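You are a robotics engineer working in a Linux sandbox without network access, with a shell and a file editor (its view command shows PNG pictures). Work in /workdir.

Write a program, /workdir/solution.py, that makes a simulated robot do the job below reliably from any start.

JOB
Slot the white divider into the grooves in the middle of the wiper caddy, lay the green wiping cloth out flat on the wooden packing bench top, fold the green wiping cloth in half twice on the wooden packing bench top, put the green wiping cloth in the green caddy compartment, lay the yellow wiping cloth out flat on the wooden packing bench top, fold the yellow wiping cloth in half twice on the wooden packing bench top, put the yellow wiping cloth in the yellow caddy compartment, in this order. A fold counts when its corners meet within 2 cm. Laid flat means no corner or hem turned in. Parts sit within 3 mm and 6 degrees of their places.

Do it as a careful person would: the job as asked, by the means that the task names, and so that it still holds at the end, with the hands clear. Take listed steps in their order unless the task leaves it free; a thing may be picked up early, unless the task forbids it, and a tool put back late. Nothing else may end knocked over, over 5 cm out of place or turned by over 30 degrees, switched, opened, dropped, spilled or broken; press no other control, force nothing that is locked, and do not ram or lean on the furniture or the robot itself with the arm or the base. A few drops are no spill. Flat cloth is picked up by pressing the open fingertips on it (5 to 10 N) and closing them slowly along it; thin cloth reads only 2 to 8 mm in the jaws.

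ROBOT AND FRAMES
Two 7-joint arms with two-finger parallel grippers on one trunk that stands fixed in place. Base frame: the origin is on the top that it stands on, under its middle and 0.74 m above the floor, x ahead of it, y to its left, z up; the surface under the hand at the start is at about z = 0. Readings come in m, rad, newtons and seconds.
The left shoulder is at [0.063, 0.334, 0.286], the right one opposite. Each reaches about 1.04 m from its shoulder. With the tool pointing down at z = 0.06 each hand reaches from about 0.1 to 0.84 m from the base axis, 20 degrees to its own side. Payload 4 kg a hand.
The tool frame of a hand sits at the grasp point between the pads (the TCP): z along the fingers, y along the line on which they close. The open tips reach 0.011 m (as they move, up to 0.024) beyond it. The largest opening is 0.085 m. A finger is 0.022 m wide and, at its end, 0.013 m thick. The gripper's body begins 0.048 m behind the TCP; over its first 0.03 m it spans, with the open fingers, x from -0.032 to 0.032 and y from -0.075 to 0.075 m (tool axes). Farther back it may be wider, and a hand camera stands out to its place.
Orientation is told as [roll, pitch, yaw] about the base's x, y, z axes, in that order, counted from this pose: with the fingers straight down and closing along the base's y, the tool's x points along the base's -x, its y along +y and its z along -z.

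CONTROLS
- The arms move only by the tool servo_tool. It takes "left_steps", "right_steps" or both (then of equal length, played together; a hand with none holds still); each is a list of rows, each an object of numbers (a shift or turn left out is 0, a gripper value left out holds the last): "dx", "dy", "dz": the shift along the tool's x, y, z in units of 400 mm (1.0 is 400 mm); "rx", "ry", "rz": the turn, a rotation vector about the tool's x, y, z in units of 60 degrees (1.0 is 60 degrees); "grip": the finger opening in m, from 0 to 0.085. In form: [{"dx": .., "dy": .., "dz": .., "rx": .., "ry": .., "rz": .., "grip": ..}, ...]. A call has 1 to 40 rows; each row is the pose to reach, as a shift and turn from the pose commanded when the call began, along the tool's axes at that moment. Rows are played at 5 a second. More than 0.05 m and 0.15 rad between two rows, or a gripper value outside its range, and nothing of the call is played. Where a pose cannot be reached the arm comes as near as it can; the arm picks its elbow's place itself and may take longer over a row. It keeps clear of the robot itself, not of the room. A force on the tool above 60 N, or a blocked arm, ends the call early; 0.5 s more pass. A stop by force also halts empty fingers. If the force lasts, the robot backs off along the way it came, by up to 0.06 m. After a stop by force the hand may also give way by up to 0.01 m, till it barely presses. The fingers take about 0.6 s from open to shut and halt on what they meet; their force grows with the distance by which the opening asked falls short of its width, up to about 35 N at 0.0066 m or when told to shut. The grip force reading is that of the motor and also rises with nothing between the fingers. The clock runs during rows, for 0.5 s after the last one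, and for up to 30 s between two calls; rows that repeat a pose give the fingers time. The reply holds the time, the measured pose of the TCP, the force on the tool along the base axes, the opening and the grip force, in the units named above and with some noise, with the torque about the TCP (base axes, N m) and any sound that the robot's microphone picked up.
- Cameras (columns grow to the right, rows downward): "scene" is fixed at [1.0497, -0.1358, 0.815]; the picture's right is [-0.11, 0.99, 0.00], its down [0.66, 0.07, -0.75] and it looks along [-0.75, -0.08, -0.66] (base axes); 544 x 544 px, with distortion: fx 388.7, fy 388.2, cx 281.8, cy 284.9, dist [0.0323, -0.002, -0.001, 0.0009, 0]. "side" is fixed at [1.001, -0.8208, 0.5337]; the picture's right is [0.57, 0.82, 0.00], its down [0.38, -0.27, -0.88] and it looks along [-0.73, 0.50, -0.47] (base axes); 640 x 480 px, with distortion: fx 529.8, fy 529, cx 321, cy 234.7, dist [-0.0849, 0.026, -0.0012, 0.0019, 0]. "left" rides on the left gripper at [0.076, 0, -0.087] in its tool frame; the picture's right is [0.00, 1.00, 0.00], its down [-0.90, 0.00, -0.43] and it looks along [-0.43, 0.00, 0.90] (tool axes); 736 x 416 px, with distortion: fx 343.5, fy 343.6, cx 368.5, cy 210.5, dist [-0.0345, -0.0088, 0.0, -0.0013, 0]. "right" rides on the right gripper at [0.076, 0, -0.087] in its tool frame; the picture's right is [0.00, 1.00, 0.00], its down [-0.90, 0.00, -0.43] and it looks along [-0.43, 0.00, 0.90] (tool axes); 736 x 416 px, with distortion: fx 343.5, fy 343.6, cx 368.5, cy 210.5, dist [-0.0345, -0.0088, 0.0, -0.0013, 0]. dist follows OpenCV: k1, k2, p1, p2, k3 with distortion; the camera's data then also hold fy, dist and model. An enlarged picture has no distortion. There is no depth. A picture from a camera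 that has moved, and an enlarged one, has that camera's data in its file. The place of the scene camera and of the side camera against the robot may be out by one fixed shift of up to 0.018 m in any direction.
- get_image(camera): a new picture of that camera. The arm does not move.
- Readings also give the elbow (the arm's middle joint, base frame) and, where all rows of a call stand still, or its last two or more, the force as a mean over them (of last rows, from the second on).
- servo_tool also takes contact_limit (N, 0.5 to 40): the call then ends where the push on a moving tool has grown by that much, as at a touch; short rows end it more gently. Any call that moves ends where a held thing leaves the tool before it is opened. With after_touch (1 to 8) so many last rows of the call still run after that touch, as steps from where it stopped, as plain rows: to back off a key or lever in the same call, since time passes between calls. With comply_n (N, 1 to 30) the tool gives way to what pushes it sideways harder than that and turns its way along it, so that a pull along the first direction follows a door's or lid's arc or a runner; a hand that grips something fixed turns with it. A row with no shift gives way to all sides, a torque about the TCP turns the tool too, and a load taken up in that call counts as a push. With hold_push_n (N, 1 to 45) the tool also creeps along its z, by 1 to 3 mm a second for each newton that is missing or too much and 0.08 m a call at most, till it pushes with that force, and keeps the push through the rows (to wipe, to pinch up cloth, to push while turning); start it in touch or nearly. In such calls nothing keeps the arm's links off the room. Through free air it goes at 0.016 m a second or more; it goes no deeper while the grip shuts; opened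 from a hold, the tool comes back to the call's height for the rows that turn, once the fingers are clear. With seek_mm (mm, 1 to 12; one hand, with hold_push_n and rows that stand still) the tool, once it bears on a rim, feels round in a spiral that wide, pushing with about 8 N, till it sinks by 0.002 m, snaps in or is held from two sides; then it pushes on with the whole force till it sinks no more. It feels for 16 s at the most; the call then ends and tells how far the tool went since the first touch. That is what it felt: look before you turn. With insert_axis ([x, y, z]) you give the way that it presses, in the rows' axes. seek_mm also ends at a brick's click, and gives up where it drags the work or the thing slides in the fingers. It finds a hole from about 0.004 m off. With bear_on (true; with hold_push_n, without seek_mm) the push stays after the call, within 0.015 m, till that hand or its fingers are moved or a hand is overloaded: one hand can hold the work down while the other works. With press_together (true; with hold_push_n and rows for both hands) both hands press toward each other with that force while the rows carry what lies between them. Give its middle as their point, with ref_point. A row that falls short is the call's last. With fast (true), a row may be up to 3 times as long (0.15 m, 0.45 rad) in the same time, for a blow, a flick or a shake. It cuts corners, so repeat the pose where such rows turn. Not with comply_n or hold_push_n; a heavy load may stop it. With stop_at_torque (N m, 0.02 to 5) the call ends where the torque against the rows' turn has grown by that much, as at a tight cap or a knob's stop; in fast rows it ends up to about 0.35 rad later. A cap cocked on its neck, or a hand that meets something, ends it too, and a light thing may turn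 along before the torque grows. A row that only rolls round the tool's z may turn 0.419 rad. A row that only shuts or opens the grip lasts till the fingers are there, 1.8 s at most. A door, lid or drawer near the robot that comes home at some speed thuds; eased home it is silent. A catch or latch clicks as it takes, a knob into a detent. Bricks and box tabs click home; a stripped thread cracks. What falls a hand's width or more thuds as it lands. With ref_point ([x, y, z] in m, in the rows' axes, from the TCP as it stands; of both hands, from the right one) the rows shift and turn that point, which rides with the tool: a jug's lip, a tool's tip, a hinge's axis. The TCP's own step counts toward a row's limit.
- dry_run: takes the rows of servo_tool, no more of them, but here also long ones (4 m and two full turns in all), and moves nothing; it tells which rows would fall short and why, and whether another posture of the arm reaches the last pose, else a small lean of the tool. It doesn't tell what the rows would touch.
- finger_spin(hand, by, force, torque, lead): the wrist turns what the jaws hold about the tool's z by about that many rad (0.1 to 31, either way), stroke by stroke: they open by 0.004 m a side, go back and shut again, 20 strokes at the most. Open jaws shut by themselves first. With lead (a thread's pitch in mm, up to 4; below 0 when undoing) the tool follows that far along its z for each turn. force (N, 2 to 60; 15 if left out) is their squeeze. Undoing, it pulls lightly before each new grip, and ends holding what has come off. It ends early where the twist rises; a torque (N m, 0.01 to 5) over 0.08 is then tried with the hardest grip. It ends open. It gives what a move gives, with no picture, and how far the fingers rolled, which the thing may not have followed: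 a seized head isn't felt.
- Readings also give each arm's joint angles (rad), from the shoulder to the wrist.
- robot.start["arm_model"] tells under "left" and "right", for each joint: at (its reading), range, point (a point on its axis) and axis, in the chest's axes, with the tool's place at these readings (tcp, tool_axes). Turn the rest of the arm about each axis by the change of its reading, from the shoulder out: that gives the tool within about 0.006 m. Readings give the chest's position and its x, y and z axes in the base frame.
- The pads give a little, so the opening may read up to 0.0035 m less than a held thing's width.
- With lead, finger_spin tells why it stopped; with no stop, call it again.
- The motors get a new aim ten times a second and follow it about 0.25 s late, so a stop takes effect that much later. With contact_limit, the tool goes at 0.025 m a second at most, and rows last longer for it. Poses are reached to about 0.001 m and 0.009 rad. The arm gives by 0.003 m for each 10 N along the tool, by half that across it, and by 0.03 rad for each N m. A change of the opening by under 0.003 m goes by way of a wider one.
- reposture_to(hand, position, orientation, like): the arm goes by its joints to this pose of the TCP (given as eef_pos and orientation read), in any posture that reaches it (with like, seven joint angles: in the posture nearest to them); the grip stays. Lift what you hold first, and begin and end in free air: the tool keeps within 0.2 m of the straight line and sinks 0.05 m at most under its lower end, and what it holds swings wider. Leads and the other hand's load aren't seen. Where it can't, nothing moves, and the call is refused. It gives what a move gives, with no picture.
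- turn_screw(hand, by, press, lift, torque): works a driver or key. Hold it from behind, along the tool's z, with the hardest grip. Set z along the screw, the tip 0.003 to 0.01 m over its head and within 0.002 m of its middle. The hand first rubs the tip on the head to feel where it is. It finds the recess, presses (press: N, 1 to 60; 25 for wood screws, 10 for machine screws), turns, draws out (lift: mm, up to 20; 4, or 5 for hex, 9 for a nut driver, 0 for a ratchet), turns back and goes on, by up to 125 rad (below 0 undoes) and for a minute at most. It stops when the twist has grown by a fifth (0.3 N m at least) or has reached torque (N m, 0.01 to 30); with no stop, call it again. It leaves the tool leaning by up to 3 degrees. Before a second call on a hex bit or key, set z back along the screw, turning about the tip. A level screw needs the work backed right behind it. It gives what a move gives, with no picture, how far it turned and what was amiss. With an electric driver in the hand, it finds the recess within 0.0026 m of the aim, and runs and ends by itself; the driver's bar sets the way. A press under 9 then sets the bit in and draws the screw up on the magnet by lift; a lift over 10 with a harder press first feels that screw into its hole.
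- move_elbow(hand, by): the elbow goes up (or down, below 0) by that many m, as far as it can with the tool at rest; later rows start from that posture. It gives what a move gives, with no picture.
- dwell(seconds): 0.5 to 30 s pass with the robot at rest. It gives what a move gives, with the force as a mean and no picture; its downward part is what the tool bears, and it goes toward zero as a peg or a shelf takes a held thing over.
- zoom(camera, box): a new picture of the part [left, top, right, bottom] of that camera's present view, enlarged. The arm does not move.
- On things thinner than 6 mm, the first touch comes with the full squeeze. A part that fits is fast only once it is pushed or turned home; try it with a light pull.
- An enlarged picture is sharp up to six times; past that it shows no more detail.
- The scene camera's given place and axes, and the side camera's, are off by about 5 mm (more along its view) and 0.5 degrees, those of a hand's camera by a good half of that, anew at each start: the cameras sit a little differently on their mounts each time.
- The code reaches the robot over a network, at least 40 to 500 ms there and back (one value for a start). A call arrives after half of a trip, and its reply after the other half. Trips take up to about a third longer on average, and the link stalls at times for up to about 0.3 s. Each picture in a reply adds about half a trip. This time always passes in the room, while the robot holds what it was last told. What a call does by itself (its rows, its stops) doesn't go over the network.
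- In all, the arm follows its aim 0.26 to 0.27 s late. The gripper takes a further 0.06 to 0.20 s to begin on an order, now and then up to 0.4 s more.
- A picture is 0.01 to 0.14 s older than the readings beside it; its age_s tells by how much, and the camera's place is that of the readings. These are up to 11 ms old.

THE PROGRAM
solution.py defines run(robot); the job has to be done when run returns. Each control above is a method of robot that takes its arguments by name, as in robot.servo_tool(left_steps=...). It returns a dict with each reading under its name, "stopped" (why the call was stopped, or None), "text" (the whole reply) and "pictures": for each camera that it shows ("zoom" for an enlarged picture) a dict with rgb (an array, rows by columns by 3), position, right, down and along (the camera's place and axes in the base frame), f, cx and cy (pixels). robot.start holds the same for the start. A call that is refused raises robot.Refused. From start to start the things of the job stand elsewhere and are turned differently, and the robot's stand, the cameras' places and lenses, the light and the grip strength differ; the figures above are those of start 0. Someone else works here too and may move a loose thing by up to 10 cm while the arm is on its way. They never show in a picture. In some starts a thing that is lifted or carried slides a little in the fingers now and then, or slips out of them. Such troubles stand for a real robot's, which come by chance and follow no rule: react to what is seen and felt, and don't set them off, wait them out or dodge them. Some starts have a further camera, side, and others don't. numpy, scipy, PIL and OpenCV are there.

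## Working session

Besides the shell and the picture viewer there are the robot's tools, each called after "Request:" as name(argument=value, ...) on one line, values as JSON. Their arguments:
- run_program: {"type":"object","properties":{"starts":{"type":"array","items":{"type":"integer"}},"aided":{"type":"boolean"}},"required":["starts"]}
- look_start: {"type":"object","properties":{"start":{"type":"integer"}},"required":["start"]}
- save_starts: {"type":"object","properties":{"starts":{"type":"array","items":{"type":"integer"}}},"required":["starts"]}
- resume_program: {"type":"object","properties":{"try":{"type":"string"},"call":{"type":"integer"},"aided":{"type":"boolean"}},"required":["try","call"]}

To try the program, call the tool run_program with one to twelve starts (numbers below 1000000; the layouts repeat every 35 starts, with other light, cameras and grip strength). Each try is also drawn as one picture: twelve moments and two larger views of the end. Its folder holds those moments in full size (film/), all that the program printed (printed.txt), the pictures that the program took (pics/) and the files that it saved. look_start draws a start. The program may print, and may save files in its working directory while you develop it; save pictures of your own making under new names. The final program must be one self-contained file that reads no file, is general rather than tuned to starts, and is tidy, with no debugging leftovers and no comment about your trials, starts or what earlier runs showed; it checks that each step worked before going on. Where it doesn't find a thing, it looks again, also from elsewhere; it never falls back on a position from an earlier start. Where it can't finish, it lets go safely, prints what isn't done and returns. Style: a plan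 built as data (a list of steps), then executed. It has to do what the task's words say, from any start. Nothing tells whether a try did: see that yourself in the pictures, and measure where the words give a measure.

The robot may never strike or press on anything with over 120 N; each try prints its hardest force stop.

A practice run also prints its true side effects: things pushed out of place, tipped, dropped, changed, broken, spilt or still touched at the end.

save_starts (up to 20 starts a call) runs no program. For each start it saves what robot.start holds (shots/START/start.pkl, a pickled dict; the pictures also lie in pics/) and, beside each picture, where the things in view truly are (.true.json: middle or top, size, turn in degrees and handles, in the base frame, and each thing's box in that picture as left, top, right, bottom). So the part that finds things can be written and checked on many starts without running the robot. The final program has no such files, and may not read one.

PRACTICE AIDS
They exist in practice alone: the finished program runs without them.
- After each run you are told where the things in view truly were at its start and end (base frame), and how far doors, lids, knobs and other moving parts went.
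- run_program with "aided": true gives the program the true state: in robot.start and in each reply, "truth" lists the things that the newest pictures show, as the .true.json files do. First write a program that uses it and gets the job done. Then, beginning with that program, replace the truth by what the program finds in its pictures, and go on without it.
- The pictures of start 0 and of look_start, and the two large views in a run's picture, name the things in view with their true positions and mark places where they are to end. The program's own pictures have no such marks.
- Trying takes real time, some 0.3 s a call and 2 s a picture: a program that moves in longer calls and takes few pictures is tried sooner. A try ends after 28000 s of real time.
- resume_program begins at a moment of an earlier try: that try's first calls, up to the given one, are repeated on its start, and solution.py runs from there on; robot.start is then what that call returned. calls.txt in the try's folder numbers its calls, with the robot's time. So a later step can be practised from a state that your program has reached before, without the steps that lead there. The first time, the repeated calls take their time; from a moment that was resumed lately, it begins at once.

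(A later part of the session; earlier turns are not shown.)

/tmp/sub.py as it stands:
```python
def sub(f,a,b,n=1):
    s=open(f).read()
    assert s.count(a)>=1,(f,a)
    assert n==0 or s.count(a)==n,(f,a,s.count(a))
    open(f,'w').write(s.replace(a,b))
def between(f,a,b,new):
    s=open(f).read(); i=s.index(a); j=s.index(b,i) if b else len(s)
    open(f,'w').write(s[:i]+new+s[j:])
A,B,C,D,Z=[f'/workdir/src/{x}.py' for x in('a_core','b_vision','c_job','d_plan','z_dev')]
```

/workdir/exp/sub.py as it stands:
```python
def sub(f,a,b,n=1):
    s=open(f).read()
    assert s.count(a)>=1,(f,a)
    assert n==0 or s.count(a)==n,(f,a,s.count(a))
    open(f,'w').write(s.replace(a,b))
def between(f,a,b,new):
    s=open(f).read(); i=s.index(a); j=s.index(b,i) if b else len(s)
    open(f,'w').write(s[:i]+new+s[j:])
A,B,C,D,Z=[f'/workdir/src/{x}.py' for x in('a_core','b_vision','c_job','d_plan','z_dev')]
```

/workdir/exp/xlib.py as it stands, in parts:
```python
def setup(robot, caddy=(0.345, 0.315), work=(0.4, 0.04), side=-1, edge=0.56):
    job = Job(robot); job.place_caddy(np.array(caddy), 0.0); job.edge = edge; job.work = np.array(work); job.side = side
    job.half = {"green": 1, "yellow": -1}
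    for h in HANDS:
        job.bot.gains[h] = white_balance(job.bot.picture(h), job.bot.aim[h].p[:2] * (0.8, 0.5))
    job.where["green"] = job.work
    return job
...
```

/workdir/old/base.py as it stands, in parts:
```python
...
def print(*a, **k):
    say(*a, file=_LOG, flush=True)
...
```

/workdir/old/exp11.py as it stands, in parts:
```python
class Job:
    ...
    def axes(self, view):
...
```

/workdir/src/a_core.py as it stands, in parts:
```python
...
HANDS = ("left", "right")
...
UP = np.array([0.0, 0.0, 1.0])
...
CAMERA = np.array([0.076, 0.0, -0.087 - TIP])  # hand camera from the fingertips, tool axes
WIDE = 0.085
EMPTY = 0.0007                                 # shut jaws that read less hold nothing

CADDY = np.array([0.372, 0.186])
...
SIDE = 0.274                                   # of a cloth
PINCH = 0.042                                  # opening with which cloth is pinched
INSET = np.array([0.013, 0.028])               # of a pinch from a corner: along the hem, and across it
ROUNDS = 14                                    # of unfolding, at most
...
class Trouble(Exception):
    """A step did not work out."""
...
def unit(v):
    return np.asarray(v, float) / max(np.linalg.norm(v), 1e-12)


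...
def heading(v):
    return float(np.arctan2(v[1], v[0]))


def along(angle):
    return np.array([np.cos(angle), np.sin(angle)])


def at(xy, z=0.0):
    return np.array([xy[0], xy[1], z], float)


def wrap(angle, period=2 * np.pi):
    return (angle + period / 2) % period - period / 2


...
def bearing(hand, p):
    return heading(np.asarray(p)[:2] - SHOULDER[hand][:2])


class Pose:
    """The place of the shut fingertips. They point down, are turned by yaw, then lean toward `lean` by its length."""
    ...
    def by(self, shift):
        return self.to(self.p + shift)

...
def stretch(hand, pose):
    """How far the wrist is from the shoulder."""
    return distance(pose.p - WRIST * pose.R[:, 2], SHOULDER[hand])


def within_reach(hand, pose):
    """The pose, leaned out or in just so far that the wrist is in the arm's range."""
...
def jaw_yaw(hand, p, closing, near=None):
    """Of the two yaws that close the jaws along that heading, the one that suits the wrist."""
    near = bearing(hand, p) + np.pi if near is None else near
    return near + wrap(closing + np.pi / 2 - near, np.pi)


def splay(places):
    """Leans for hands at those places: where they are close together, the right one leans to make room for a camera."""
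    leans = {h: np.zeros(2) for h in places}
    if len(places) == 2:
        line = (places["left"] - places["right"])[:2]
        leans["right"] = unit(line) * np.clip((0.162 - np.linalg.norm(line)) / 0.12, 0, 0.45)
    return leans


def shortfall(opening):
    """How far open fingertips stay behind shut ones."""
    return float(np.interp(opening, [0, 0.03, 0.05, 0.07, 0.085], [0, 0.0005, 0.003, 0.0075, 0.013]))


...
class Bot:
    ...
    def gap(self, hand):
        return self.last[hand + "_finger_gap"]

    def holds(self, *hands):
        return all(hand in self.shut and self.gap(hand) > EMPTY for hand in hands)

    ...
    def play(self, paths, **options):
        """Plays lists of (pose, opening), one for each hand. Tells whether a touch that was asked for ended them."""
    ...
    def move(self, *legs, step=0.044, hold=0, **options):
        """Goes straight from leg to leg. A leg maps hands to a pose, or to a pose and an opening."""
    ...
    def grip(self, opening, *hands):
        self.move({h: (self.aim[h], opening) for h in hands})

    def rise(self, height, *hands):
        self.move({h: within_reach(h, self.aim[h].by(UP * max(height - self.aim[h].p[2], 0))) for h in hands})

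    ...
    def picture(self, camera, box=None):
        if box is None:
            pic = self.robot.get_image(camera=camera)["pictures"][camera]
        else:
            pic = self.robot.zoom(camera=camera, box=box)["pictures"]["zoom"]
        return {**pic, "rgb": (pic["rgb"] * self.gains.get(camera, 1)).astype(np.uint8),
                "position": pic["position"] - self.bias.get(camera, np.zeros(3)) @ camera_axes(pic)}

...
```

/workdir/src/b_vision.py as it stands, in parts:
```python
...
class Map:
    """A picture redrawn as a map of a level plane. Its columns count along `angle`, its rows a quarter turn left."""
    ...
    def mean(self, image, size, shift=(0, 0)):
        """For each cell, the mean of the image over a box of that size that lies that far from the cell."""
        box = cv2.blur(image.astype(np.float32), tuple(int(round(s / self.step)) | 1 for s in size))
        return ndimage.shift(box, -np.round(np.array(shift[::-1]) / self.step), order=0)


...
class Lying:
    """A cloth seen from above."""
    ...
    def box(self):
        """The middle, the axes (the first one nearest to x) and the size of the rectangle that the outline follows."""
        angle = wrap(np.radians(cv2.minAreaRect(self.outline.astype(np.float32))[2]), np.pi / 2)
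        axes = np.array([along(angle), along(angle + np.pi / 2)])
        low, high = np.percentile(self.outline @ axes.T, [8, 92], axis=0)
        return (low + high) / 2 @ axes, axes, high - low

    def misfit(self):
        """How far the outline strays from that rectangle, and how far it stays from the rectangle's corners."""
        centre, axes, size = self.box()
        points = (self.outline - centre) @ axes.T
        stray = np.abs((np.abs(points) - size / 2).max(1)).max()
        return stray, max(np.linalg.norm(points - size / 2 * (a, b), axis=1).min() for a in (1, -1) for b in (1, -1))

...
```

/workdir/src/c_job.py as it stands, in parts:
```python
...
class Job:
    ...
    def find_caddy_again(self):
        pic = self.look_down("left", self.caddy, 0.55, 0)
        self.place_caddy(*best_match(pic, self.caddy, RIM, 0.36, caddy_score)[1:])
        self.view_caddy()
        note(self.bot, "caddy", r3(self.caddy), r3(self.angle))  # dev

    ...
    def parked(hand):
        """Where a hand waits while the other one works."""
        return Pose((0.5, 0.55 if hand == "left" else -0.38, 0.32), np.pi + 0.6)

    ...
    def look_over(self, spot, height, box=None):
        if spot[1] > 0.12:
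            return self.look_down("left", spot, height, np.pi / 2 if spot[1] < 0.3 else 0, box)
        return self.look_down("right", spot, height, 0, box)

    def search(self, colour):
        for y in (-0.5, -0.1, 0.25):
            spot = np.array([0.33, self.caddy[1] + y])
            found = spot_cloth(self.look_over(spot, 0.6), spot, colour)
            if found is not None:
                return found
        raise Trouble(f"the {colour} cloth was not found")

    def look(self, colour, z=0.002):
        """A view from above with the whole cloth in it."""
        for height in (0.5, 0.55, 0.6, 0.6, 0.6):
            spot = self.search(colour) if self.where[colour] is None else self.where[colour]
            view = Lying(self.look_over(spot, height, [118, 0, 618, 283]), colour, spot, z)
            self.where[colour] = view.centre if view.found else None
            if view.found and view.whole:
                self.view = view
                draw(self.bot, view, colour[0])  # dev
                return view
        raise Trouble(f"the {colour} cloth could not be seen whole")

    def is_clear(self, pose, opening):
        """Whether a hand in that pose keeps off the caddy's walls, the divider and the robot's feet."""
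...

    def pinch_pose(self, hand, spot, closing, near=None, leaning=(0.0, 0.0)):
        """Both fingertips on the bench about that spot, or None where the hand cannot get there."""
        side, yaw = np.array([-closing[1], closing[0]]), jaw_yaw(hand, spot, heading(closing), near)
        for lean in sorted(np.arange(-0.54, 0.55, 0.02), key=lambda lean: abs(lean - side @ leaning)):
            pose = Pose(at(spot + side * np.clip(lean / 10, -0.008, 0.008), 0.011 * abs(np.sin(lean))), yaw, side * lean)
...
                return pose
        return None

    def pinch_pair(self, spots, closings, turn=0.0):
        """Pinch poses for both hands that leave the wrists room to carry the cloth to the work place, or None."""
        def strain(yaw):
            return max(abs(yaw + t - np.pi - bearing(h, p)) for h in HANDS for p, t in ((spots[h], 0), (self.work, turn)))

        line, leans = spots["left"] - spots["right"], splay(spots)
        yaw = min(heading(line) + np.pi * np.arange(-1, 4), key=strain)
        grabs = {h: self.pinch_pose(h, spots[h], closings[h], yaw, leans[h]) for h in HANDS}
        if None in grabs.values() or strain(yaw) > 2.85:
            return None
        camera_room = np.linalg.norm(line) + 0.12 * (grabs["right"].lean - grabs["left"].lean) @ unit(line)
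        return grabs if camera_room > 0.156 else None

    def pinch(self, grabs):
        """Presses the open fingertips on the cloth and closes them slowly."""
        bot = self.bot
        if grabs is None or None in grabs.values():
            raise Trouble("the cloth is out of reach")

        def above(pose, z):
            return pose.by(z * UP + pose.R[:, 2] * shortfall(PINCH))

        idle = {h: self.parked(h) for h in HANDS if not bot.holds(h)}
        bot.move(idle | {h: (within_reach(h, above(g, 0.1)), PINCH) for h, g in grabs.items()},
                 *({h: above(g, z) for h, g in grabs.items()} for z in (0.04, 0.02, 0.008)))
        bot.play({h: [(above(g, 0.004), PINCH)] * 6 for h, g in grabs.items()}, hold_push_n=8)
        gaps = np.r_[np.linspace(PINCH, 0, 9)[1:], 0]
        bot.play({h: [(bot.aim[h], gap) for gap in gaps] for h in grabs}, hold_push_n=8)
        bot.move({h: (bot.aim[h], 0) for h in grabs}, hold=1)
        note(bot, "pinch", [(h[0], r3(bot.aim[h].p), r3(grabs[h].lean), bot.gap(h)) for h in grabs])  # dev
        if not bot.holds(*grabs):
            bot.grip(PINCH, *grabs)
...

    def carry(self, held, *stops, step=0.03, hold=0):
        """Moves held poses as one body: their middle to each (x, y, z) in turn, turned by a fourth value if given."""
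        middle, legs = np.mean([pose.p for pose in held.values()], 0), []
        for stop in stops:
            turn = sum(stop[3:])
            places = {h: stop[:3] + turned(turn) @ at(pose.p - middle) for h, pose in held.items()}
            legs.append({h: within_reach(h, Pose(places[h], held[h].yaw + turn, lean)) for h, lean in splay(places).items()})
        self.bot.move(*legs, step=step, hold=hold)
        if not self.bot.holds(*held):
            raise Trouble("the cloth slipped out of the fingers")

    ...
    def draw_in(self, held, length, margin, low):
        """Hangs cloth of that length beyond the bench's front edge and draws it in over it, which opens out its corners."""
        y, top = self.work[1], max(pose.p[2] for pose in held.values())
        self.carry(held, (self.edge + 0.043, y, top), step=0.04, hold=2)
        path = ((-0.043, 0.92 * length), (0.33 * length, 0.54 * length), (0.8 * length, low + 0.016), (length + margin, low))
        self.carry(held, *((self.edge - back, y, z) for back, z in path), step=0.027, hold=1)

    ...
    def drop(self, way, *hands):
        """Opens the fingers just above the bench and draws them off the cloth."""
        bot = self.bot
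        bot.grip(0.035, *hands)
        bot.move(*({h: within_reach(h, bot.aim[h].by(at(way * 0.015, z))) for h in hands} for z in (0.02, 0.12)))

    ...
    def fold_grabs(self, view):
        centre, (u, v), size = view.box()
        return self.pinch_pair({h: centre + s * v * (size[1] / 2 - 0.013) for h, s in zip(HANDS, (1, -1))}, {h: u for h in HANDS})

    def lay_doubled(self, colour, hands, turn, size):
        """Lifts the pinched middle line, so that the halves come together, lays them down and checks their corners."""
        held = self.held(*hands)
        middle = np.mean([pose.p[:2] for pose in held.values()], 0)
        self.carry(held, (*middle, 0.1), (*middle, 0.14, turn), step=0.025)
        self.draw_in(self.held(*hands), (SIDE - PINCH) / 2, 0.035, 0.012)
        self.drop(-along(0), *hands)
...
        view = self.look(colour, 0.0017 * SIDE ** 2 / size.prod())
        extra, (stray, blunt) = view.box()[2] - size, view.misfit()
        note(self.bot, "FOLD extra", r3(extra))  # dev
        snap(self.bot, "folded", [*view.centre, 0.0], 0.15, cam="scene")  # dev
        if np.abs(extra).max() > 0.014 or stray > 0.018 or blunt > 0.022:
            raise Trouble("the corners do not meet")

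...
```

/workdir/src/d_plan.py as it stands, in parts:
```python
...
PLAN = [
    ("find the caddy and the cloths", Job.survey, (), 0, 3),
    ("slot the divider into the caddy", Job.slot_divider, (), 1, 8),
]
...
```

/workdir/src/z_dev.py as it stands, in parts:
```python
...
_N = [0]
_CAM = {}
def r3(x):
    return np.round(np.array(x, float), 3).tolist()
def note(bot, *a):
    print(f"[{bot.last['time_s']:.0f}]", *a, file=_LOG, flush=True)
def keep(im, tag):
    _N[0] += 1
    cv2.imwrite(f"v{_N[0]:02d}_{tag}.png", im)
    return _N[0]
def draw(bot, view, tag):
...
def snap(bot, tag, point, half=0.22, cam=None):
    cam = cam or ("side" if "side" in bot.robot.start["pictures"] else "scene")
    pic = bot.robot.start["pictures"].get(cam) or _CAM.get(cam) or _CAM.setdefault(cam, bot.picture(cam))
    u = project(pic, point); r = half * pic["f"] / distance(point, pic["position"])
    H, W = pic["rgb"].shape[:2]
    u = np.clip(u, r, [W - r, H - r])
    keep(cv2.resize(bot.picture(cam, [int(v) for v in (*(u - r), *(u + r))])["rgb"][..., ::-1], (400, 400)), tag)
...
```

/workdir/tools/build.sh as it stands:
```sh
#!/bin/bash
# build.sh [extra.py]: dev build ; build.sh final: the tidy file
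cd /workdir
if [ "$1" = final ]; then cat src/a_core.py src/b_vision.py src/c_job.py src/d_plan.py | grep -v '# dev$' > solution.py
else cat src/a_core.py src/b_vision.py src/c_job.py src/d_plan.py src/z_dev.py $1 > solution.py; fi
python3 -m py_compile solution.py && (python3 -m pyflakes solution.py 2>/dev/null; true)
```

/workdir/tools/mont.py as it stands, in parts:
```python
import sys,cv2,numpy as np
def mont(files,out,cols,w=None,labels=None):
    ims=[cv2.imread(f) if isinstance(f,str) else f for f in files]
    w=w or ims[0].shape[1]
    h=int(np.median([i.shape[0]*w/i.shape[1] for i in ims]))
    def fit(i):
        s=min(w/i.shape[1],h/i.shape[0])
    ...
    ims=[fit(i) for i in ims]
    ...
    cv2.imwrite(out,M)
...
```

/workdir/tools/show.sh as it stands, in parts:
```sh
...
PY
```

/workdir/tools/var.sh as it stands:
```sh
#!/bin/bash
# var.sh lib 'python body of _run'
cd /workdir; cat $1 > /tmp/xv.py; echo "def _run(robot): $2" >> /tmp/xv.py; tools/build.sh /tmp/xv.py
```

View /workdir/view/a.png

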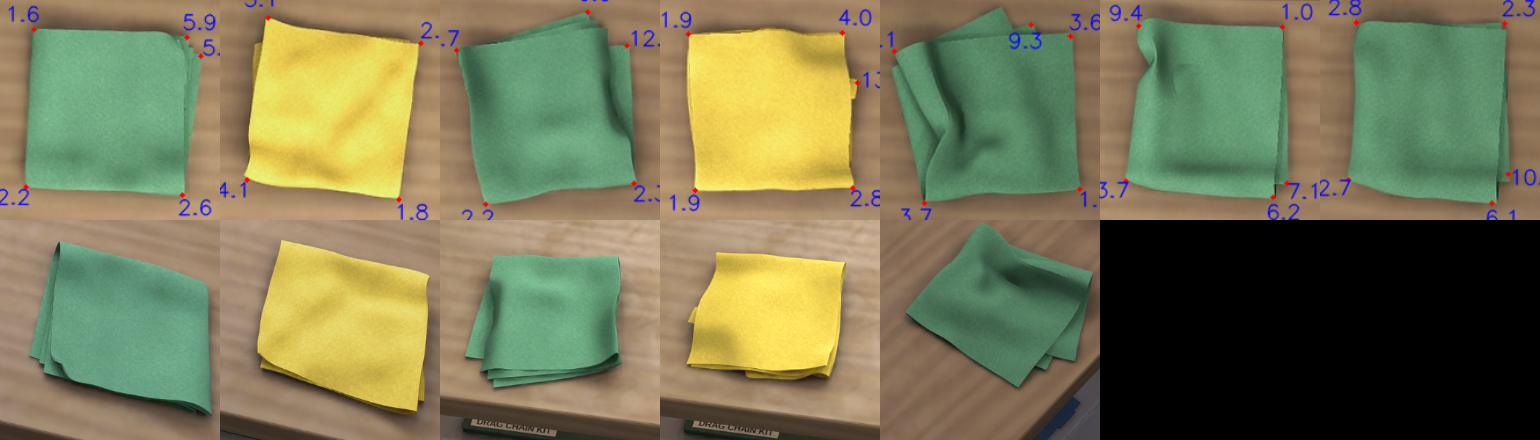

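```bash
cd /workdir && python3 - <<'E'
exec(open('/tmp/sub.py').read())
between(A,'def splay(places):','def shortfall','''def splay(places):
    """Leans for hands at those places: where they are close together, they lean apart to make room for a camera."""
    if len(places) == 1:
        return {h: np.zeros(2) for h in places}
    line = (places["left"] - places["right"])[:2]
    need = np.clip((CAMERA_ROOM - np.linalg.norm(line)) / 0.12, 0, 0.66)
    right = max(need / 2, min(need, 0.2))
    return {"left": -unit(line) * (need - right), "right": unit(line) * right}


''')
sub(A,'WIDE = 0.085\n','CAMERA_ROOM = 0.16                             # between two hands with a camera between them\nWIDE = 0.085\n')
sub(A,'INSET = np.array','DEEP_PINCH = 0.066                             # the same, where two layers have to come up\nINSET = np.array')
between(C,'    def pinch_pose(','    def carry(','''    def pinch_pose(self, hand, spot, closing, near=None, leaning=(0.0, 0.0)):
        """Both fingertips on the bench about that spot, or None where the hand cannot get there."""
        side, yaw = np.array([-closing[1], closing[0]]), jaw_yaw(hand, spot, heading(closing), near)
        for lean in sorted(np.arange(-0.54, 0.55, 0.02), key=lambda lean: abs(lean - side @ leaning)):
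            pose = Pose(at(spot + np.clip(lean / 20, -0.006, 0.006) * side, 0.011 * abs(np.sin(lean))), yaw, side * lean)
            if 0.252 < stretch(hand, pose) and stretch(hand, pose.by(0.03 * UP)) < 0.722 and self.is_clear(pose, PINCH):
                return pose
        return None

    def pinch_pair(self, spots, closings, turn=0.0):
        """Pinch poses for both hands that leave the wrists room to carry the cloth to the work place, or None."""
        def strain(yaw):
            return max(abs(yaw + t - np.pi - bearing(h, p)) for h in HANDS for p, t in ((spots[h], 0), (self.work, turn)))

        line = unit(spots["left"] - spots["right"])
        leans = splay({"left": spots["left"] - 0.012 * line, "right": spots["right"]})
        yaw = min(heading(line) + np.pi * np.arange(-1, 4), key=strain)
        grabs = {h: self.pinch_pose(h, spots[h], closings[h], yaw, leans[h]) for h in HANDS}
        if None in grabs.values() or strain(yaw) > 2.85:
            return None
        left, right = (grabs[h].p[:2] - 0.12 * grabs[h].lean for h in HANDS)
        return grabs if (left - right) @ line > CAMERA_ROOM - 0.008 else None

    def pinch(self, grabs, opening=PINCH, push=8, creep=(0.0, 0.0)):
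        """Presses the open fingertips on the cloth and closes them slowly, while the hands shift by `creep`."""
        bot = self.bot
        if grabs is None or None in grabs.values():
            raise Trouble("the cloth is out of reach")

        def above(pose, z):
            return pose.by(z * UP + pose.R[:, 2] * shortfall(opening))

        idle = {h: self.parked(h) for h in HANDS if not bot.holds(h)}
        bot.move(idle | {h: (within_reach(h, above(g, 0.1)), opening) for h, g in grabs.items()},
                 *({h: above(g, z) for h, g in grabs.items()} for z in (0.04, 0.02, 0.008)))
        bot.play({h: [(above(g, 0.004), opening)] * 6 for h, g in grabs.items()}, hold_push_n=push)
        stages = np.r_[np.linspace(0, 1, round(opening / 0.005) + 1)[1:], 1]
        bot.play({h: [(bot.aim[h].by(at(creep) * s), opening * (1 - s)) for s in stages] for h in grabs}, hold_push_n=push)
        bot.move({h: (bot.aim[h], 0) for h in grabs}, hold=1)
        note(bot, "pinch", [(h[0], r3(bot.aim[h].p), r3(grabs[h].lean), bot.gap(h)) for h in grabs])  # dev
        if not bot.holds(*grabs):
            bot.grip(opening, *grabs)
            raise Trouble("a pinch missed the cloth")

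''')
between(C,'    def lay_doubled(',None,'''    def lay_doubled(self, colour, opening, turn, size):
        """Lifts the pinched middle line, so that the halves come together, lays them down and checks their corners."""
        held = self.held(*HANDS)
        middle = np.mean([pose.p[:2] for pose in held.values()], 0)
        self.carry(held, (*middle, 0.125), (*middle, 0.14, turn), step=0.025)
        snap(self.bot, "hang", [*middle, 0.08], 0.12, cam="scene")  # dev
        self.draw_in(self.held(*HANDS), (SIDE - opening) / 2, 0.035, 0.012)
        self.drop(-along(0), *HANDS)
        self.where[colour] = np.array([self.edge - 0.1, self.work[1]])
        view = self.look(colour, 0.0017 * SIDE ** 2 / size.prod())
        extra, (stray, blunt) = view.box()[2] - size, view.misfit()
        note(self.bot, "FOLD extra", r3(extra))  # dev
        snap(self.bot, "folded", [*view.centre, 0.0], 0.6 * size[1], cam="scene")  # dev
        if np.abs(extra).max() > 0.014 or stray > 0.018 or blunt > 0.022:
            raise Trouble("the corners do not meet")

    def fold_once(self, colour):
        self.pinch(self.fold_grabs(self.view))
        self.lay_doubled(colour, PINCH, -heading(self.view.box()[1][0]), self.flat_size * (0.5, 1))

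    def fold_again(self, colour):
        centre, (u, v), size = self.view.box()
        spots = {"left": centre + u * (size[0] / 2 - 0.016), "right": centre - u * (size[0] / 2 - 0.01)}
        turn = np.pi / 2 - heading(u)
        self.pinch(self.pinch_pair(spots, {h: v for h in HANDS}, turn), DEEP_PINCH, 6)
        self.lay_doubled(colour, DEEP_PINCH, turn, self.flat_size[::-1] / 2)

    def clasp(self, colour):
        """Pins the folded cloth with one finger and pushes its last fold up against it with the other one."""
        for _ in range(3):
            centre, (u, _), size = self.look(colour, 0.007).box()
            spot = centre - u * (size[0] / 2 - 0.007)
            grab = Pose(at(spot, 0.003), jaw_yaw("left", spot, heading(u), np.pi - self.side * np.pi / 2), 0.12 * u)
            with suppress(Trouble):
                self.pinch({"left": grab}, creep=u * (PINCH - 0.008) / 2)
                if self.bot.gap("left") > 0.0045:
                    return u
                self.bot.grip(0.03, "left")
            self.bot.rise(0.1, "left")
        raise Trouble("the fingers did not get all layers")

    def stow(self, colour):
        """Takes the folded cloth by its last fold and draws it over the rim into its compartment."""
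        bot = self.bot
        self.find_caddy_again()
        u, way = self.clasp(colour), -self.side * self.axes[1]
        size, turn = self.view.box()[2], wrap(heading(way) - heading(-u))
        goal = self.caddy + self.half[colour] * self.axes[0] * (CADDY[0] / 4 + 0.002)
        held = self.held("left")
        start = held["left"].p[:2]
        self.carry(held, (*start, 0.02), (*(start + 0.04 * u), 0.085), (*(start + 0.08 * u), 0.15), (*(goal - 0.13 * way), 0.15, turn), hold=2)
        snap(bot, "stow", [*goal - 0.1 * way, 0.08], 0.12, cam="scene")  # dev
        path = ((-0.13, 0.135), (-0.07, 0.11), (-0.01, 0.07), (0.03, 0.04), (0.045, 0.024), (0.05, 0.014))
        self.carry(held, *((*(goal + way * s), z, turn) for s, z in path), step=0.02, hold=1)
        bot.grip(0.022, "left")
        bot.move(*({"left": bot.aim["left"].by(at(way * s, z))} for s, z in ((0.003, 0.015), (0.01, 0.04), (0.01, 0.13))), step=0.025)
        self.where[colour] = goal
        view = self.look(colour, 0.011)
        snap(bot, "stowed", [*goal, 0.02], 0.1, cam="scene")  # dev
        note(bot, "STOW off", r3(view.centre - goal), r3(np.sort(view.box()[2]) - np.sort(size)))  # dev

''')
E
cat /tmp/xlib.py > /tmp/xb.py; tools/var.sh /tmp/xb.py '
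    job = setup(robot); job.where["green"] = np.array([0.46, 0.04]); job.flat_size = np.array([0.274, 0.274]); job.look("green", 0.003)
    try: job.fold_again("green")
    except Trouble as t: note(job.bot, t)
    job.stow("green")'
```

```text
(no output)
```

Request:
resume_program(try="035_start8", call=55, aided=true)

```text
start 8: the program ran to its end; ended at 213 s after 37 calls; force stops 0; side effects: none; picture: runs/041_start8/film.png
truly, at the start (base frame, m): white divider middle [0.415, 0.525, 0.018], turned 48.0 degrees; green wiping cloth middle [0.404, -0.317, 0.016]; wooden packing bench top top [0.17, 0.175, 0.0], turned -90.0 degrees; green caddy compartment top [0.44, 0.315, 0.004], turned 90.0 degrees; yellow wiping cloth middle [0.132, -0.185, 0.021]; yellow caddy compartment top [0.25, 0.315, 0.004], turned 90.0 degrees; wiper caddy middle [0.345, 0.315, 0.02], turned 90.0 degrees
truly, at the end (base frame, m): white divider middle [0.415, 0.525, 0.018], turned 48.0 degrees; green wiping cloth middle [0.424, 0.289, 0.016]; wooden packing bench top top [0.17, 0.175, 0.0], turned -90.0 degrees; green caddy compartment top [0.44, 0.315, 0.004], turned 90.0 degrees; yellow wiping cloth middle [0.132, -0.185, 0.021]; yellow caddy compartment top [0.25, 0.315, 0.004], turned 90.0 degrees; wiper caddy middle [0.345, 0.315, 0.02], turned 90.0 degrees
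```

```bash
cd /workdir; python3 tools/brief.py 041; grep pinch runs/041_start8/log.txt; tools/show.sh 041 260 6
```

```text
== 8
141 #1g a0.51 141,282 m16,17 r0.40 g10.8/7.3
174 #3g a0.24 140,135 m13,18 r0.64 FOLD extra [0.003,-0.002]
189 #5g a0.24 141,135 m13,18 r0.61 g6.1
212 #7g a0.34 STOW off [-0.013,-0.028] [0.016,0.054]
[157] pinch [('l', [0.514, 0.039, 0.005], [-0.24, 0.007], 0.0108), ('r', [0.414, 0.046, 0.005], [0.24, -0.007], 0.0073)]
[199] pinch [('l', [0.414, 0.04, 0.002], [0.119, -0.015], 0.0061)]
```

View /workdir/view/a.png

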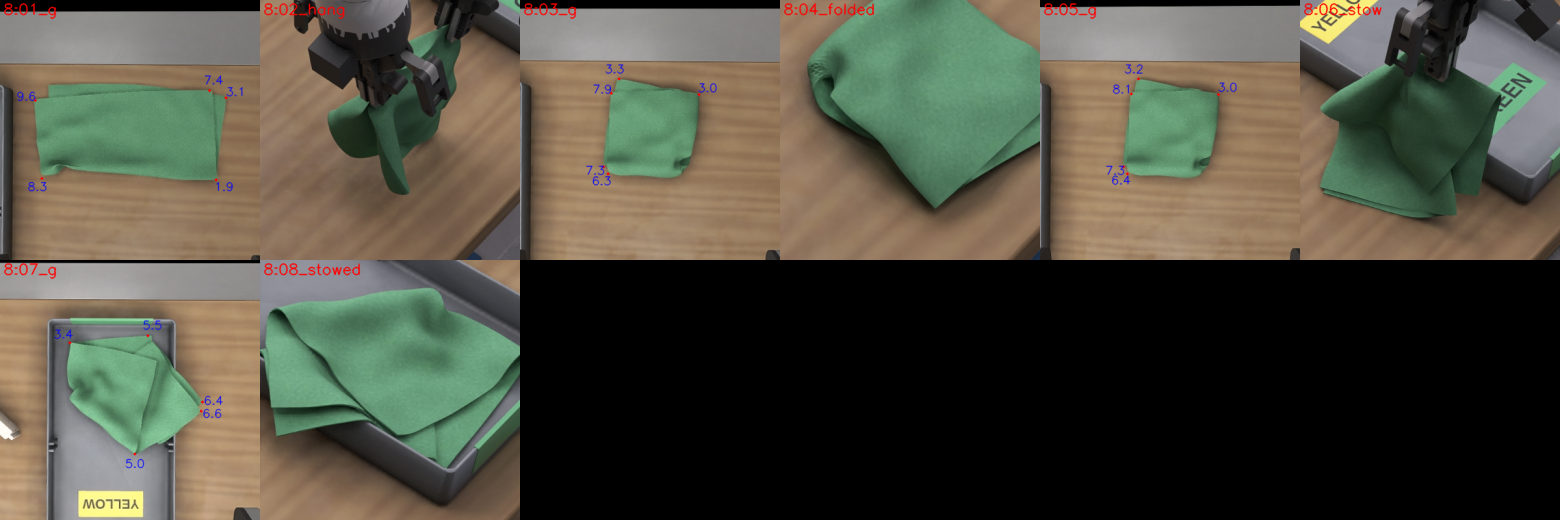

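```bash
cd /workdir && python3 - <<'E'
exec(open('/tmp/sub.py').read())
between(C,'    def clasp(',None,'''    def stow(self, colour):
        """Pins the folded cloth with one finger, pushes its last fold up against it with the other one,
        and draws the cloth over the rim into its compartment."""
        bot = self.bot
        self.find_caddy_again()
        centre, (u, _), size = self.look(colour, 0.007).box()
        spot, way = centre - u * (size[0] / 2 - BITE + DEEP_PINCH / 2), -self.side * self.axes[1]
        turn = wrap(heading(way) - heading(-u))
        grab = Pose(at(spot, 0.003), jaw_yaw("left", spot, heading(u), np.pi - turn / 2), TILT * u)
        self.pinch({"left": grab}, DEEP_PINCH, creep=u * (DEEP_PINCH - 0.01) / 2)
        snap(bot, "clasp", [*spot + 0.03 * u, 0.01], 0.08)  # dev
        goal = self.caddy + self.half[colour] * self.axes[0] * (CADDY[0] / 4 + 0.002)
        held = self.held("left")
        start = held["left"].p[:2]
        self.carry(held, (*start, 0.02), (*(start + 0.03 * u), 0.075), (*(start + 0.06 * u), 0.13), (*(goal - 0.125 * way), 0.13, turn), hold=2)
        snap(bot, "stow", [*goal - 0.1 * way, 0.08], 0.12, cam="scene")  # dev
        path = ((-0.125, 0.11), (-0.07, 0.085), (-0.02, 0.05), (0.012, 0.028), (0.024, 0.014))
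        self.carry(held, *((*(goal + way * s), z, turn) for s, z in path), step=0.02, hold=1)
        bot.play({"left": [(bot.aim["left"].by(at(way * (gap - 0.012) / 3)), gap) for gap in (0.02, 0.028, 0.036, 0.044, 0.044)]})
        bot.move(*({"left": bot.aim["left"].by(at(way * s, z))} for s, z in ((0.002, 0.012), (0.015, 0.035), (0.015, 0.13))), step=0.025)
        self.where[colour] = goal
        view = self.look(colour, 0.011)
        snap(bot, "stowed", [*goal, 0.02], 0.1, cam="scene")  # dev
        note(bot, "STOW off", r3(view.centre - goal), r3(np.sort(view.box()[2]) - np.sort(size)))  # dev

''')
sub(A,'INSET = np.array','BITE = 0.052                                   # of folded cloth that is pushed up between the fingers\nTILT = 0.08\nINSET = np.array')
sub(C,'"right": centre - u * (size[0] / 2 - 0.01)}','"right": centre - u * (size[0] / 2 - 0.016)}')
E
cat /tmp/xlib.py > /tmp/xb.py; cat >> /tmp/xb.py <<'E'
def go(robot):
    job = setup(robot); job.where["green"] = np.array([0.46, 0.04]); job.flat_size = np.array([0.274, 0.274]); job.look("green", 0.003)
    job.find_caddy_again = lambda: None
    try: job.fold_again("green")
    except Trouble as t: note(job.bot, t)
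    job.stow("green")
E
sed -i 's/^    cam = cam or .*/    cam = cam or SIDE_CAM(bot)/' src/z_dev.py; cat >> src/z_dev.py <<'E'
def SIDE_CAM(bot):
    if "has" not in _CAM:
        try: _CAM["side"] = bot.picture("side"); _CAM["has"] = True
        except Exception: _CAM["has"] = False
    return "side" if _CAM["has"] else "scene"
E
tools/var.sh /tmp/xb.py 'go(robot)'
```

```text
(no output)
```

Request:
resume_program(try="035_start8", call=55, aided=true)

```text
start 8: the program ran to its end; ended at 200 s after 34 calls; force stops 0; side effects: none; picture: runs/042_start8/film.png
truly, at the start (base frame, m): white divider middle [0.415, 0.525, 0.018], turned 48.0 degrees; green wiping cloth middle [0.404, -0.317, 0.016]; wooden packing bench top top [0.17, 0.175, 0.0], turned -90.0 degrees; green caddy compartment top [0.44, 0.315, 0.004], turned 90.0 degrees; yellow wiping cloth middle [0.132, -0.185, 0.021]; yellow caddy compartment top [0.25, 0.315, 0.004], turned 90.0 degrees; wiper caddy middle [0.345, 0.315, 0.02], turned 90.0 degrees
truly, at the end (base frame, m): white divider middle [0.415, 0.525, 0.018], turned 48.0 degrees; green wiping cloth middle [0.436, 0.303, 0.013]; wooden packing bench top top [0.17, 0.175, 0.0], turned -90.0 degrees; green caddy compartment top [0.44, 0.315, 0.004], turned 90.0 degrees; yellow wiping cloth middle [0.132, -0.185, 0.021]; yellow caddy compartment top [0.25, 0.315, 0.004], turned 90.0 degrees; wiper caddy middle [0.345, 0.315, 0.02], turned 90.0 degrees
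```

```bash
cd /workdir; python3 tools/brief.py 042; tools/show.sh 042 260 6 8 '0[2346789]'
```

```text
== 8
141 #1g a0.51 141,282 m16,17 r0.40 g11.2/6.2
173 #3g a0.27 FOLD extra [0.03,0.003] the corners do not meet
174 #5g a0.27 g6.0
199 #8g a0.27 STOW off [-0.003,-0.015] [0.007,-0.013]
```

View /workdir/view/a.png

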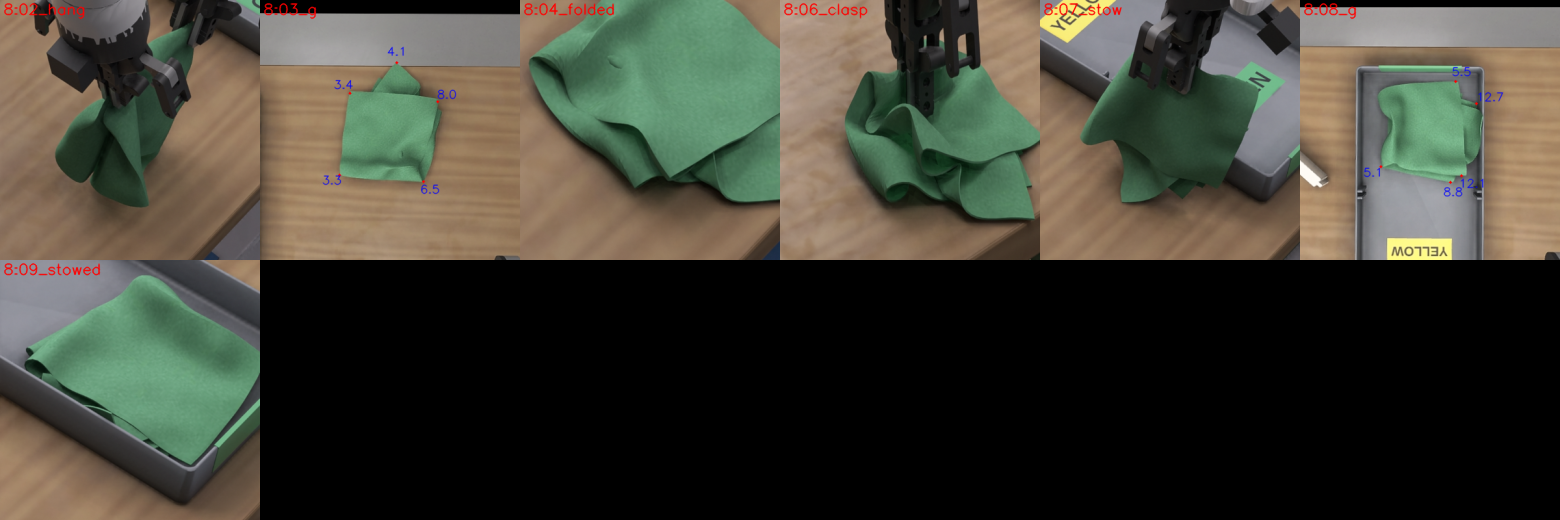

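```bash
cd /workdir && cat > tools/trans.py <<'E'
import sys,re,glob
rows=[]
for n in sys.argv[1:]:
  for d in sorted(glob.glob(f'/workdir/runs/{n}_start*')):
    prev=None
    for l in open(d+'/log.txt'):
        k=re.search(r'look (\d+) (\w) area (\S+)',l)
        if k:
            if prev and 'act' in prev and prev['c']==k[2]: rows.append((prev['act'],prev['a'],float(k[3]),prev.get('t',''),f"{n}.{d.split('start')[1]}#{prev['n']}"))
            prev=dict(a=float(k[3]),c=k[2],n=k[1])
        elif prev and 'RELAY' in l: k=l.split(); prev['act']=('R',int(float(k[-1])),float(k[3]),float(k[5]))
        elif prev and 'PICK' in l: prev['act']=('P',0,float(l.split()[3]),0)
        elif prev and 'TROUBLE' in l: prev['t']='!'
for key in (('P',0),('R',-1),('R',1)):
    print(key, ' | '.join(f"c{a[2]:.1f} s{a[3]*100:.0f} {a0*100:.0f}>{a1*100:.0f}{t}" for a,a0,a1,t,_ in sorted(rows,key=lambda r:r[0][2]) if a[:2]==key))
E
python3 tools/trans.py 028 029 033 035
```

```text
('P', 0) c1.3 s0 22>43 | c1.4 s0 44>32 | c1.6 s0 34>31 | c1.7 s0 29>32 | c1.8 s0 32>53 | c1.8 s0 27>39 | c1.9 s0 25>48 | c2.0 s0 46>58 | c2.1 s0 33>32! | c2.2 s0 29>58 | c2.4 s0 28>54 | c2.6 s0 26>38 | c3.0 s0 26>27! | c3.1 s0 27>57 | c3.4 s0 36>41 | c3.5 s0 32>22 | c3.8 s0 37>30 | c4.2 s0 33>54 | c5.1 s0 29>44
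('R', -1) c1.3 s27 96>101 | c1.4 s27 95>97 | c1.4 s26 98>97 | c2.0 s27 94>43! | c2.1 s27 78>71! | c2.1 s26 99>100 | c2.1 s28 94>98 | c2.5 s25 89>103 | c2.7 s26 59>101 | c2.8 s26 103>103 | c2.9 s26 92>99 | c3.1 s22 57>97 | c3.2 s27 97>103 | c3.3 s25 53>88 | c3.4 s27 67>98 | c4.0 s22 72>96 | c4.4 s22 92>94 | c4.4 s19 89>88 | c5.1 s27 50>49 | c5.2 s21 68>96 | c5.5 s27 54>50 | c5.8 s20 71>45! | c5.9 s13 48>78 | c6.4 s14 60>72 | c6.4 s26 54>73 | c6.7 s16 45>46! | c7.0 s23 30>32 | c7.3 s23 58>81 | c8.1 s25 32>83 | c8.1 s24 32>34 | c9.0 s18 39>61 | c10.1 s16 37>60 | c10.5 s15 38>45 | c11.0 s14 46>67 | c11.5 s11 32>33!
('R', 1) c2.5 s27 97>98 | c2.9 s27 97>95! | c3.0 s27 83>102 | c3.1 s27 88>94 | c3.2 s26 88>92 | c3.5 s27 73>89 | c3.7 s26 96>99 | c3.7 s26 81>96 | c4.6 s23 41>40! | c5.2 s25 58>95 | c5.8 s16 61>89 | c6.3 s23 45>59 | c6.4 s24 49>65 | c7.1 s18 40>37 | c7.3 s24 43>77 | c7.6 s22 39>39 | c11.7 s20 43>68
```

```bash
cd /workdir && python3 - <<'E'
exec(open('/tmp/sub.py').read())
between(C,'    def fold_again(','    def stow(','''    def fold_again(self, colour):
        centre, (u, v), _ = self.view.box()
        opening = DEEP_PINCH
        opening = 0.08 if colour == "yellow" else opening  # dev
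        self.pinch({"left": self.pinch_pose("left", centre, v, np.pi)}, opening, 6)
        self.lay_doubled(colour, ["left"], opening, -np.pi / 2 - heading(u), self.flat_size[::-1] / 2)

''')
sub(C,'def lay_doubled(self, colour, opening, turn, size):','def lay_doubled(self, colour, hands, opening, turn, size):')
sub(C,'''        held = self.held(*HANDS)
        middle = np.mean([pose.p[:2] for pose in held.values()], 0)
        self.carry(held, (*middle, 0.125)''','''        held = self.held(*hands)
        middle = np.mean([pose.p[:2] for pose in held.values()], 0)
        self.carry(held, (*middle, 0.125)''')
sub(C,'''        snap(self.bot, "hang", [*middle, 0.08], 0.12, cam="scene")  # dev
''','')
sub(C,'''self.draw_in(self.held(*HANDS), (SIDE - opening) / 2, 0.035, 0.012)
        self.drop(-along(0), *HANDS)''','''self.draw_in(self.held(*hands), (SIDE - opening) / 2, 0.035, 0.012)
        self.drop(-along(0), *hands)''')
sub(C,'self.lay_doubled(colour, PINCH,','self.lay_doubled(colour, HANDS, PINCH,')
sub(C,'view = self.look(colour, 0.0017 * SIDE ** 2 / size.prod())','view = self.look(colour, 0.0017 * SIDE ** 2 / size.prod(), 0.36)')
sub(C,'0.6 * size[1], cam="scene")','0.75 * size[1], cam="scene")')
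sub(C,'self.look(colour, 0.007).box()','self.look(colour, 0.007, 0.36).box()')
sub(C,'self.look(colour, 0.011)','self.look(colour, 0.011, 0.36)')
sub(C,'def look(self, colour, z=0.002):','def look(self, colour, z=0.002, first=0.5):')
sub(C,'for height in (0.5, 0.55, 0.6, 0.6, 0.6):','for height in (first, 0.55, 0.6, 0.6, 0.6):')
sub(C,'''            view = Lying(self.look_over(spot, height, [118, 0, 618, 283]), colour, spot, z)
''','''            pic = self.look_over(spot, height, [118, 0, 618, 283])
            view = Lying(pic, colour, spot, z)
''')
sub(C,'''                draw(self.bot, view, colour[0])  # dev
''','''                draw(self.bot, view, colour[0])  # dev
                fine(pic, view, z, colour)  # dev
''')
open(Z,'a').write('''def fine(pic, view, z, colour):
    import pickle
    pickle.dump(({**pic, "rgb": cv2.imencode(".jpg", pic["rgb"], [1, 96])[1]}, colour, view.map.centre, z), open(f"w{_N[0]:02d}.pkl", "wb"))
    if z > 0.005:
        keep(np.ascontiguousarray(Map(pic, view.centre, z, 0.1, 0.0005).rgb[..., ::-1].transpose(1, 0, 2)[::-1, ::-1]), "fine")
''')
E
cat > /tmp/x3.py <<'E'
# dev limits
for k in range(2, 10): PLAN[k] = PLAN[k][:4] + (min(PLAN[k][4], 1) if k not in (2, 6) else 0,)
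ROUNDS = 11
E
tools/build.sh /tmp/x3.py
```

```text
(no output)
```

Request:
run_program(starts=[8,7,9,10], aided=true)

```text
start 8: the program ran to its end; ended at 1165 s after 451 calls; force stops 0; side effects: none; picture: runs/043_start8/film.png
truly, at the start (base frame, m): white divider middle [0.415, 0.525, 0.018], turned 48.0 degrees; green wiping cloth middle [0.404, -0.317, 0.016]; wooden packing bench top top [0.17, 0.175, 0.0], turned -90.0 degrees; green caddy compartment top [0.44, 0.315, 0.004], turned 90.0 degrees; yellow wiping cloth middle [0.132, -0.185, 0.021]; yellow caddy compartment top [0.25, 0.315, 0.004], turned 90.0 degrees; wiper caddy middle [0.345, 0.315, 0.02], turned 90.0 degrees
truly, at the end (base frame, m): white divider middle [0.344, 0.316, 0.022], turned -90.0 degrees; green wiping cloth middle [0.43, 0.318, 0.016]; wooden packing bench top top [0.17, 0.175, 0.0], turned -90.0 degrees; green caddy compartment top [0.439, 0.316, 0.004], turned 90.0 degrees; yellow wiping cloth middle [0.399, 0.048, 0.004]; yellow caddy compartment top [0.249, 0.316, 0.004], turned 90.0 degrees; wiper caddy middle [0.344, 0.316, 0.02], turned 90.0 degrees
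Could not fold the yellow cloth in half again: the corners do not meet.
Could not lay the yellow cloth out flat: the yellow cloth would not lie flat.
Not done: lay the yellow cloth out flat
Not done: fold the yellow cloth in half
Not done: fold the yellow cloth in half again
Not done: put the yellow cloth in its compartment

start 7: the program ran to its end; ended at 510 s after 174 calls; force stops 0; side effects: none; picture: runs/043_start7/film.png
truly, at the start (base frame, m): white divider middle [0.409, 0.136, 0.018], turned -32.0 degrees; green wiping cloth middle [0.369, -0.745, 0.014]; wooden packing bench top top [0.17, -0.225, 0.0], turned -90.0 degrees; green caddy compartment top [0.44, -0.085, 0.004], turned 90.0 degrees; yellow wiping cloth middle [0.117, -0.687, 0.021]; yellow caddy compartment top [0.25, -0.085, 0.004], turned 90.0 degrees; wiper caddy middle [0.345, -0.085, 0.02], turned 90.0 degrees
truly, at the end (base frame, m): white divider middle [0.345, -0.083, 0.022], turned -90.0 degrees; green wiping cloth middle [0.391, 0.192, 0.005]; wooden packing bench top top [0.17, -0.225, 0.0], turned -90.0 degrees; green caddy compartment top [0.441, -0.083, 0.004], turned 90.0 degrees; yellow wiping cloth middle [0.117, -0.687, 0.021]; yellow caddy compartment top [0.251, -0.082, 0.004], turned 90.0 degrees; short black tube middle [0.261, 0.53, 0.063], turned 90.0 degrees; filler tool head middle [0.139, 0.65, 0.249], slid to 0.0 (shut 0.0, open 0.04); short silver tube middle [0.203, 0.53, 0.063], turned 90.0 degrees
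truly, parts that move: filler tool head slides from 0 (shut) to 40 (open) mm: 0 at the start, 0 to 0 on the way, 0 at the end; filler carriage slides from 0 (shut) to 407 (open) mm: 0 at the start, 0 to 0 on the way, 0 at the end
Could not lay the green cloth out flat: the green cloth would not lie flat.
Not done: lay the green cloth out flat
Not done: fold the green cloth in half
Not done: fold the green cloth in half again
Not done: put the green cloth in its compartment
Not done: lay the yellow cloth out flat
Not done: fold the yellow cloth in half
Not done: fold the yellow cloth in half again
Not done: put the yellow cloth in its compartment

start 9: the program ran to its end; ended at 484 s after 180 calls; force stops 0; side effects: none; picture: runs/043_start9/film.png
truly, at the start (base frame, m): white divider middle [0.322, 0.161, 0.018], turned 14.0 degrees; green wiping cloth middle [0.395, -0.728, 0.021]; wooden packing bench top top [0.17, -0.225, 0.0], turned -90.0 degrees; green caddy compartment top [0.44, -0.085, 0.004], turned 90.0 degrees; yellow wiping cloth middle [0.138, -0.714, 0.02]; yellow caddy compartment top [0.25, -0.085, 0.004], turned 90.0 degrees; wiper caddy middle [0.345, -0.085, 0.02], turned 90.0 degrees
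truly, at the end (base frame, m): white divider middle [0.346, -0.084, 0.022], turned -90.0 degrees; green wiping cloth middle [0.412, 0.18, 0.002]; wooden packing bench top top [0.17, -0.225, 0.0], turned -90.0 degrees; green caddy compartment top [0.441, -0.084, 0.004], turned 90.0 degrees; yellow wiping cloth middle [0.138, -0.714, 0.02]; yellow caddy compartment top [0.251, -0.084, 0.004], turned 90.0 degrees; short black tube middle [0.261, 0.53, 0.063], turned 90.0 degrees; filler tool head middle [0.139, 0.65, 0.249], slid to 0.0 (shut 0.0, open 0.04); short silver tube middle [0.203, 0.53, 0.063], turned 90.0 degrees
truly, parts that move: filler tool head slides from 0 (shut) to 40 (open) mm: 0 at the start, 0 to 0 on the way, 0 at the end
Could not lay the green cloth out flat: the green cloth would not lie flat.
Not done: lay the green cloth out flat
Not done: fold the green cloth in half
Not done: fold the green cloth in half again
Not done: put the green cloth in its compartment
Not done: lay the yellow cloth out flat
Not done: fold the yellow cloth in half
Not done: fold the yellow cloth in half again
Not done: put the yellow cloth in its compartment

start 10: the program ran to its end; ended at 731 s after 269 calls; force stops 0; side effects: none; picture: runs/043_start10/film.png
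truly, at the start (base frame, m): white divider middle [0.465, 0.15, 0.018], turned -115.0 degrees; green wiping cloth middle [0.418, -0.704, 0.019]; wooden packing bench top top [0.17, -0.225, 0.0], turned -90.0 degrees; green caddy compartment top [0.44, -0.085, 0.004], turned 90.0 degrees; yellow wiping cloth middle [0.157, -0.677, 0.021]; yellow caddy compartment top [0.25, -0.085, 0.004], turned 90.0 degrees; wiper caddy middle [0.345, -0.085, 0.02], turned 90.0 degrees
truly, at the end (base frame, m): white divider middle [0.346, -0.082, 0.022], turned 90.0 degrees; green wiping cloth middle [0.407, 0.188, 0.002]; wooden packing bench top top [0.17, -0.225, 0.0], turned -90.0 degrees; green caddy compartment top [0.44, -0.082, 0.004], turned 90.0 degrees; yellow wiping cloth middle [0.157, -0.677, 0.021]; yellow caddy compartment top [0.25, -0.082, 0.004], turned 90.0 degrees; short black tube middle [0.261, 0.53, 0.063], turned 90.0 degrees; filler tool head middle [0.139, 0.65, 0.249], slid to 0.0 (shut 0.0, open 0.04); short silver tube middle [0.203, 0.53, 0.063], turned 90.0 degrees
truly, parts that move: filler tool head slides from 0 (shut) to 40 (open) mm: 0 at the start, 0 to 0 on the way, 0 at the end; filler carriage slides from 0 (shut) to 407 (open) mm: 0 at the start, 0 to 0 on the way, 0 at the end
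Could not fold the green cloth in half again: the corners do not meet.
Could not lay the green cloth out flat: the green cloth would not lie flat.
Not done: lay the green cloth out flat
Not done: fold the green cloth in half
Not done: fold the green cloth in half again
Not done: put the green cloth in its compartment
Not done: lay the yellow cloth out flat
Not done: fold the yellow cloth in half
Not done: fold the yellow cloth in half again
Not done: put the yellow cloth in its compartment
```

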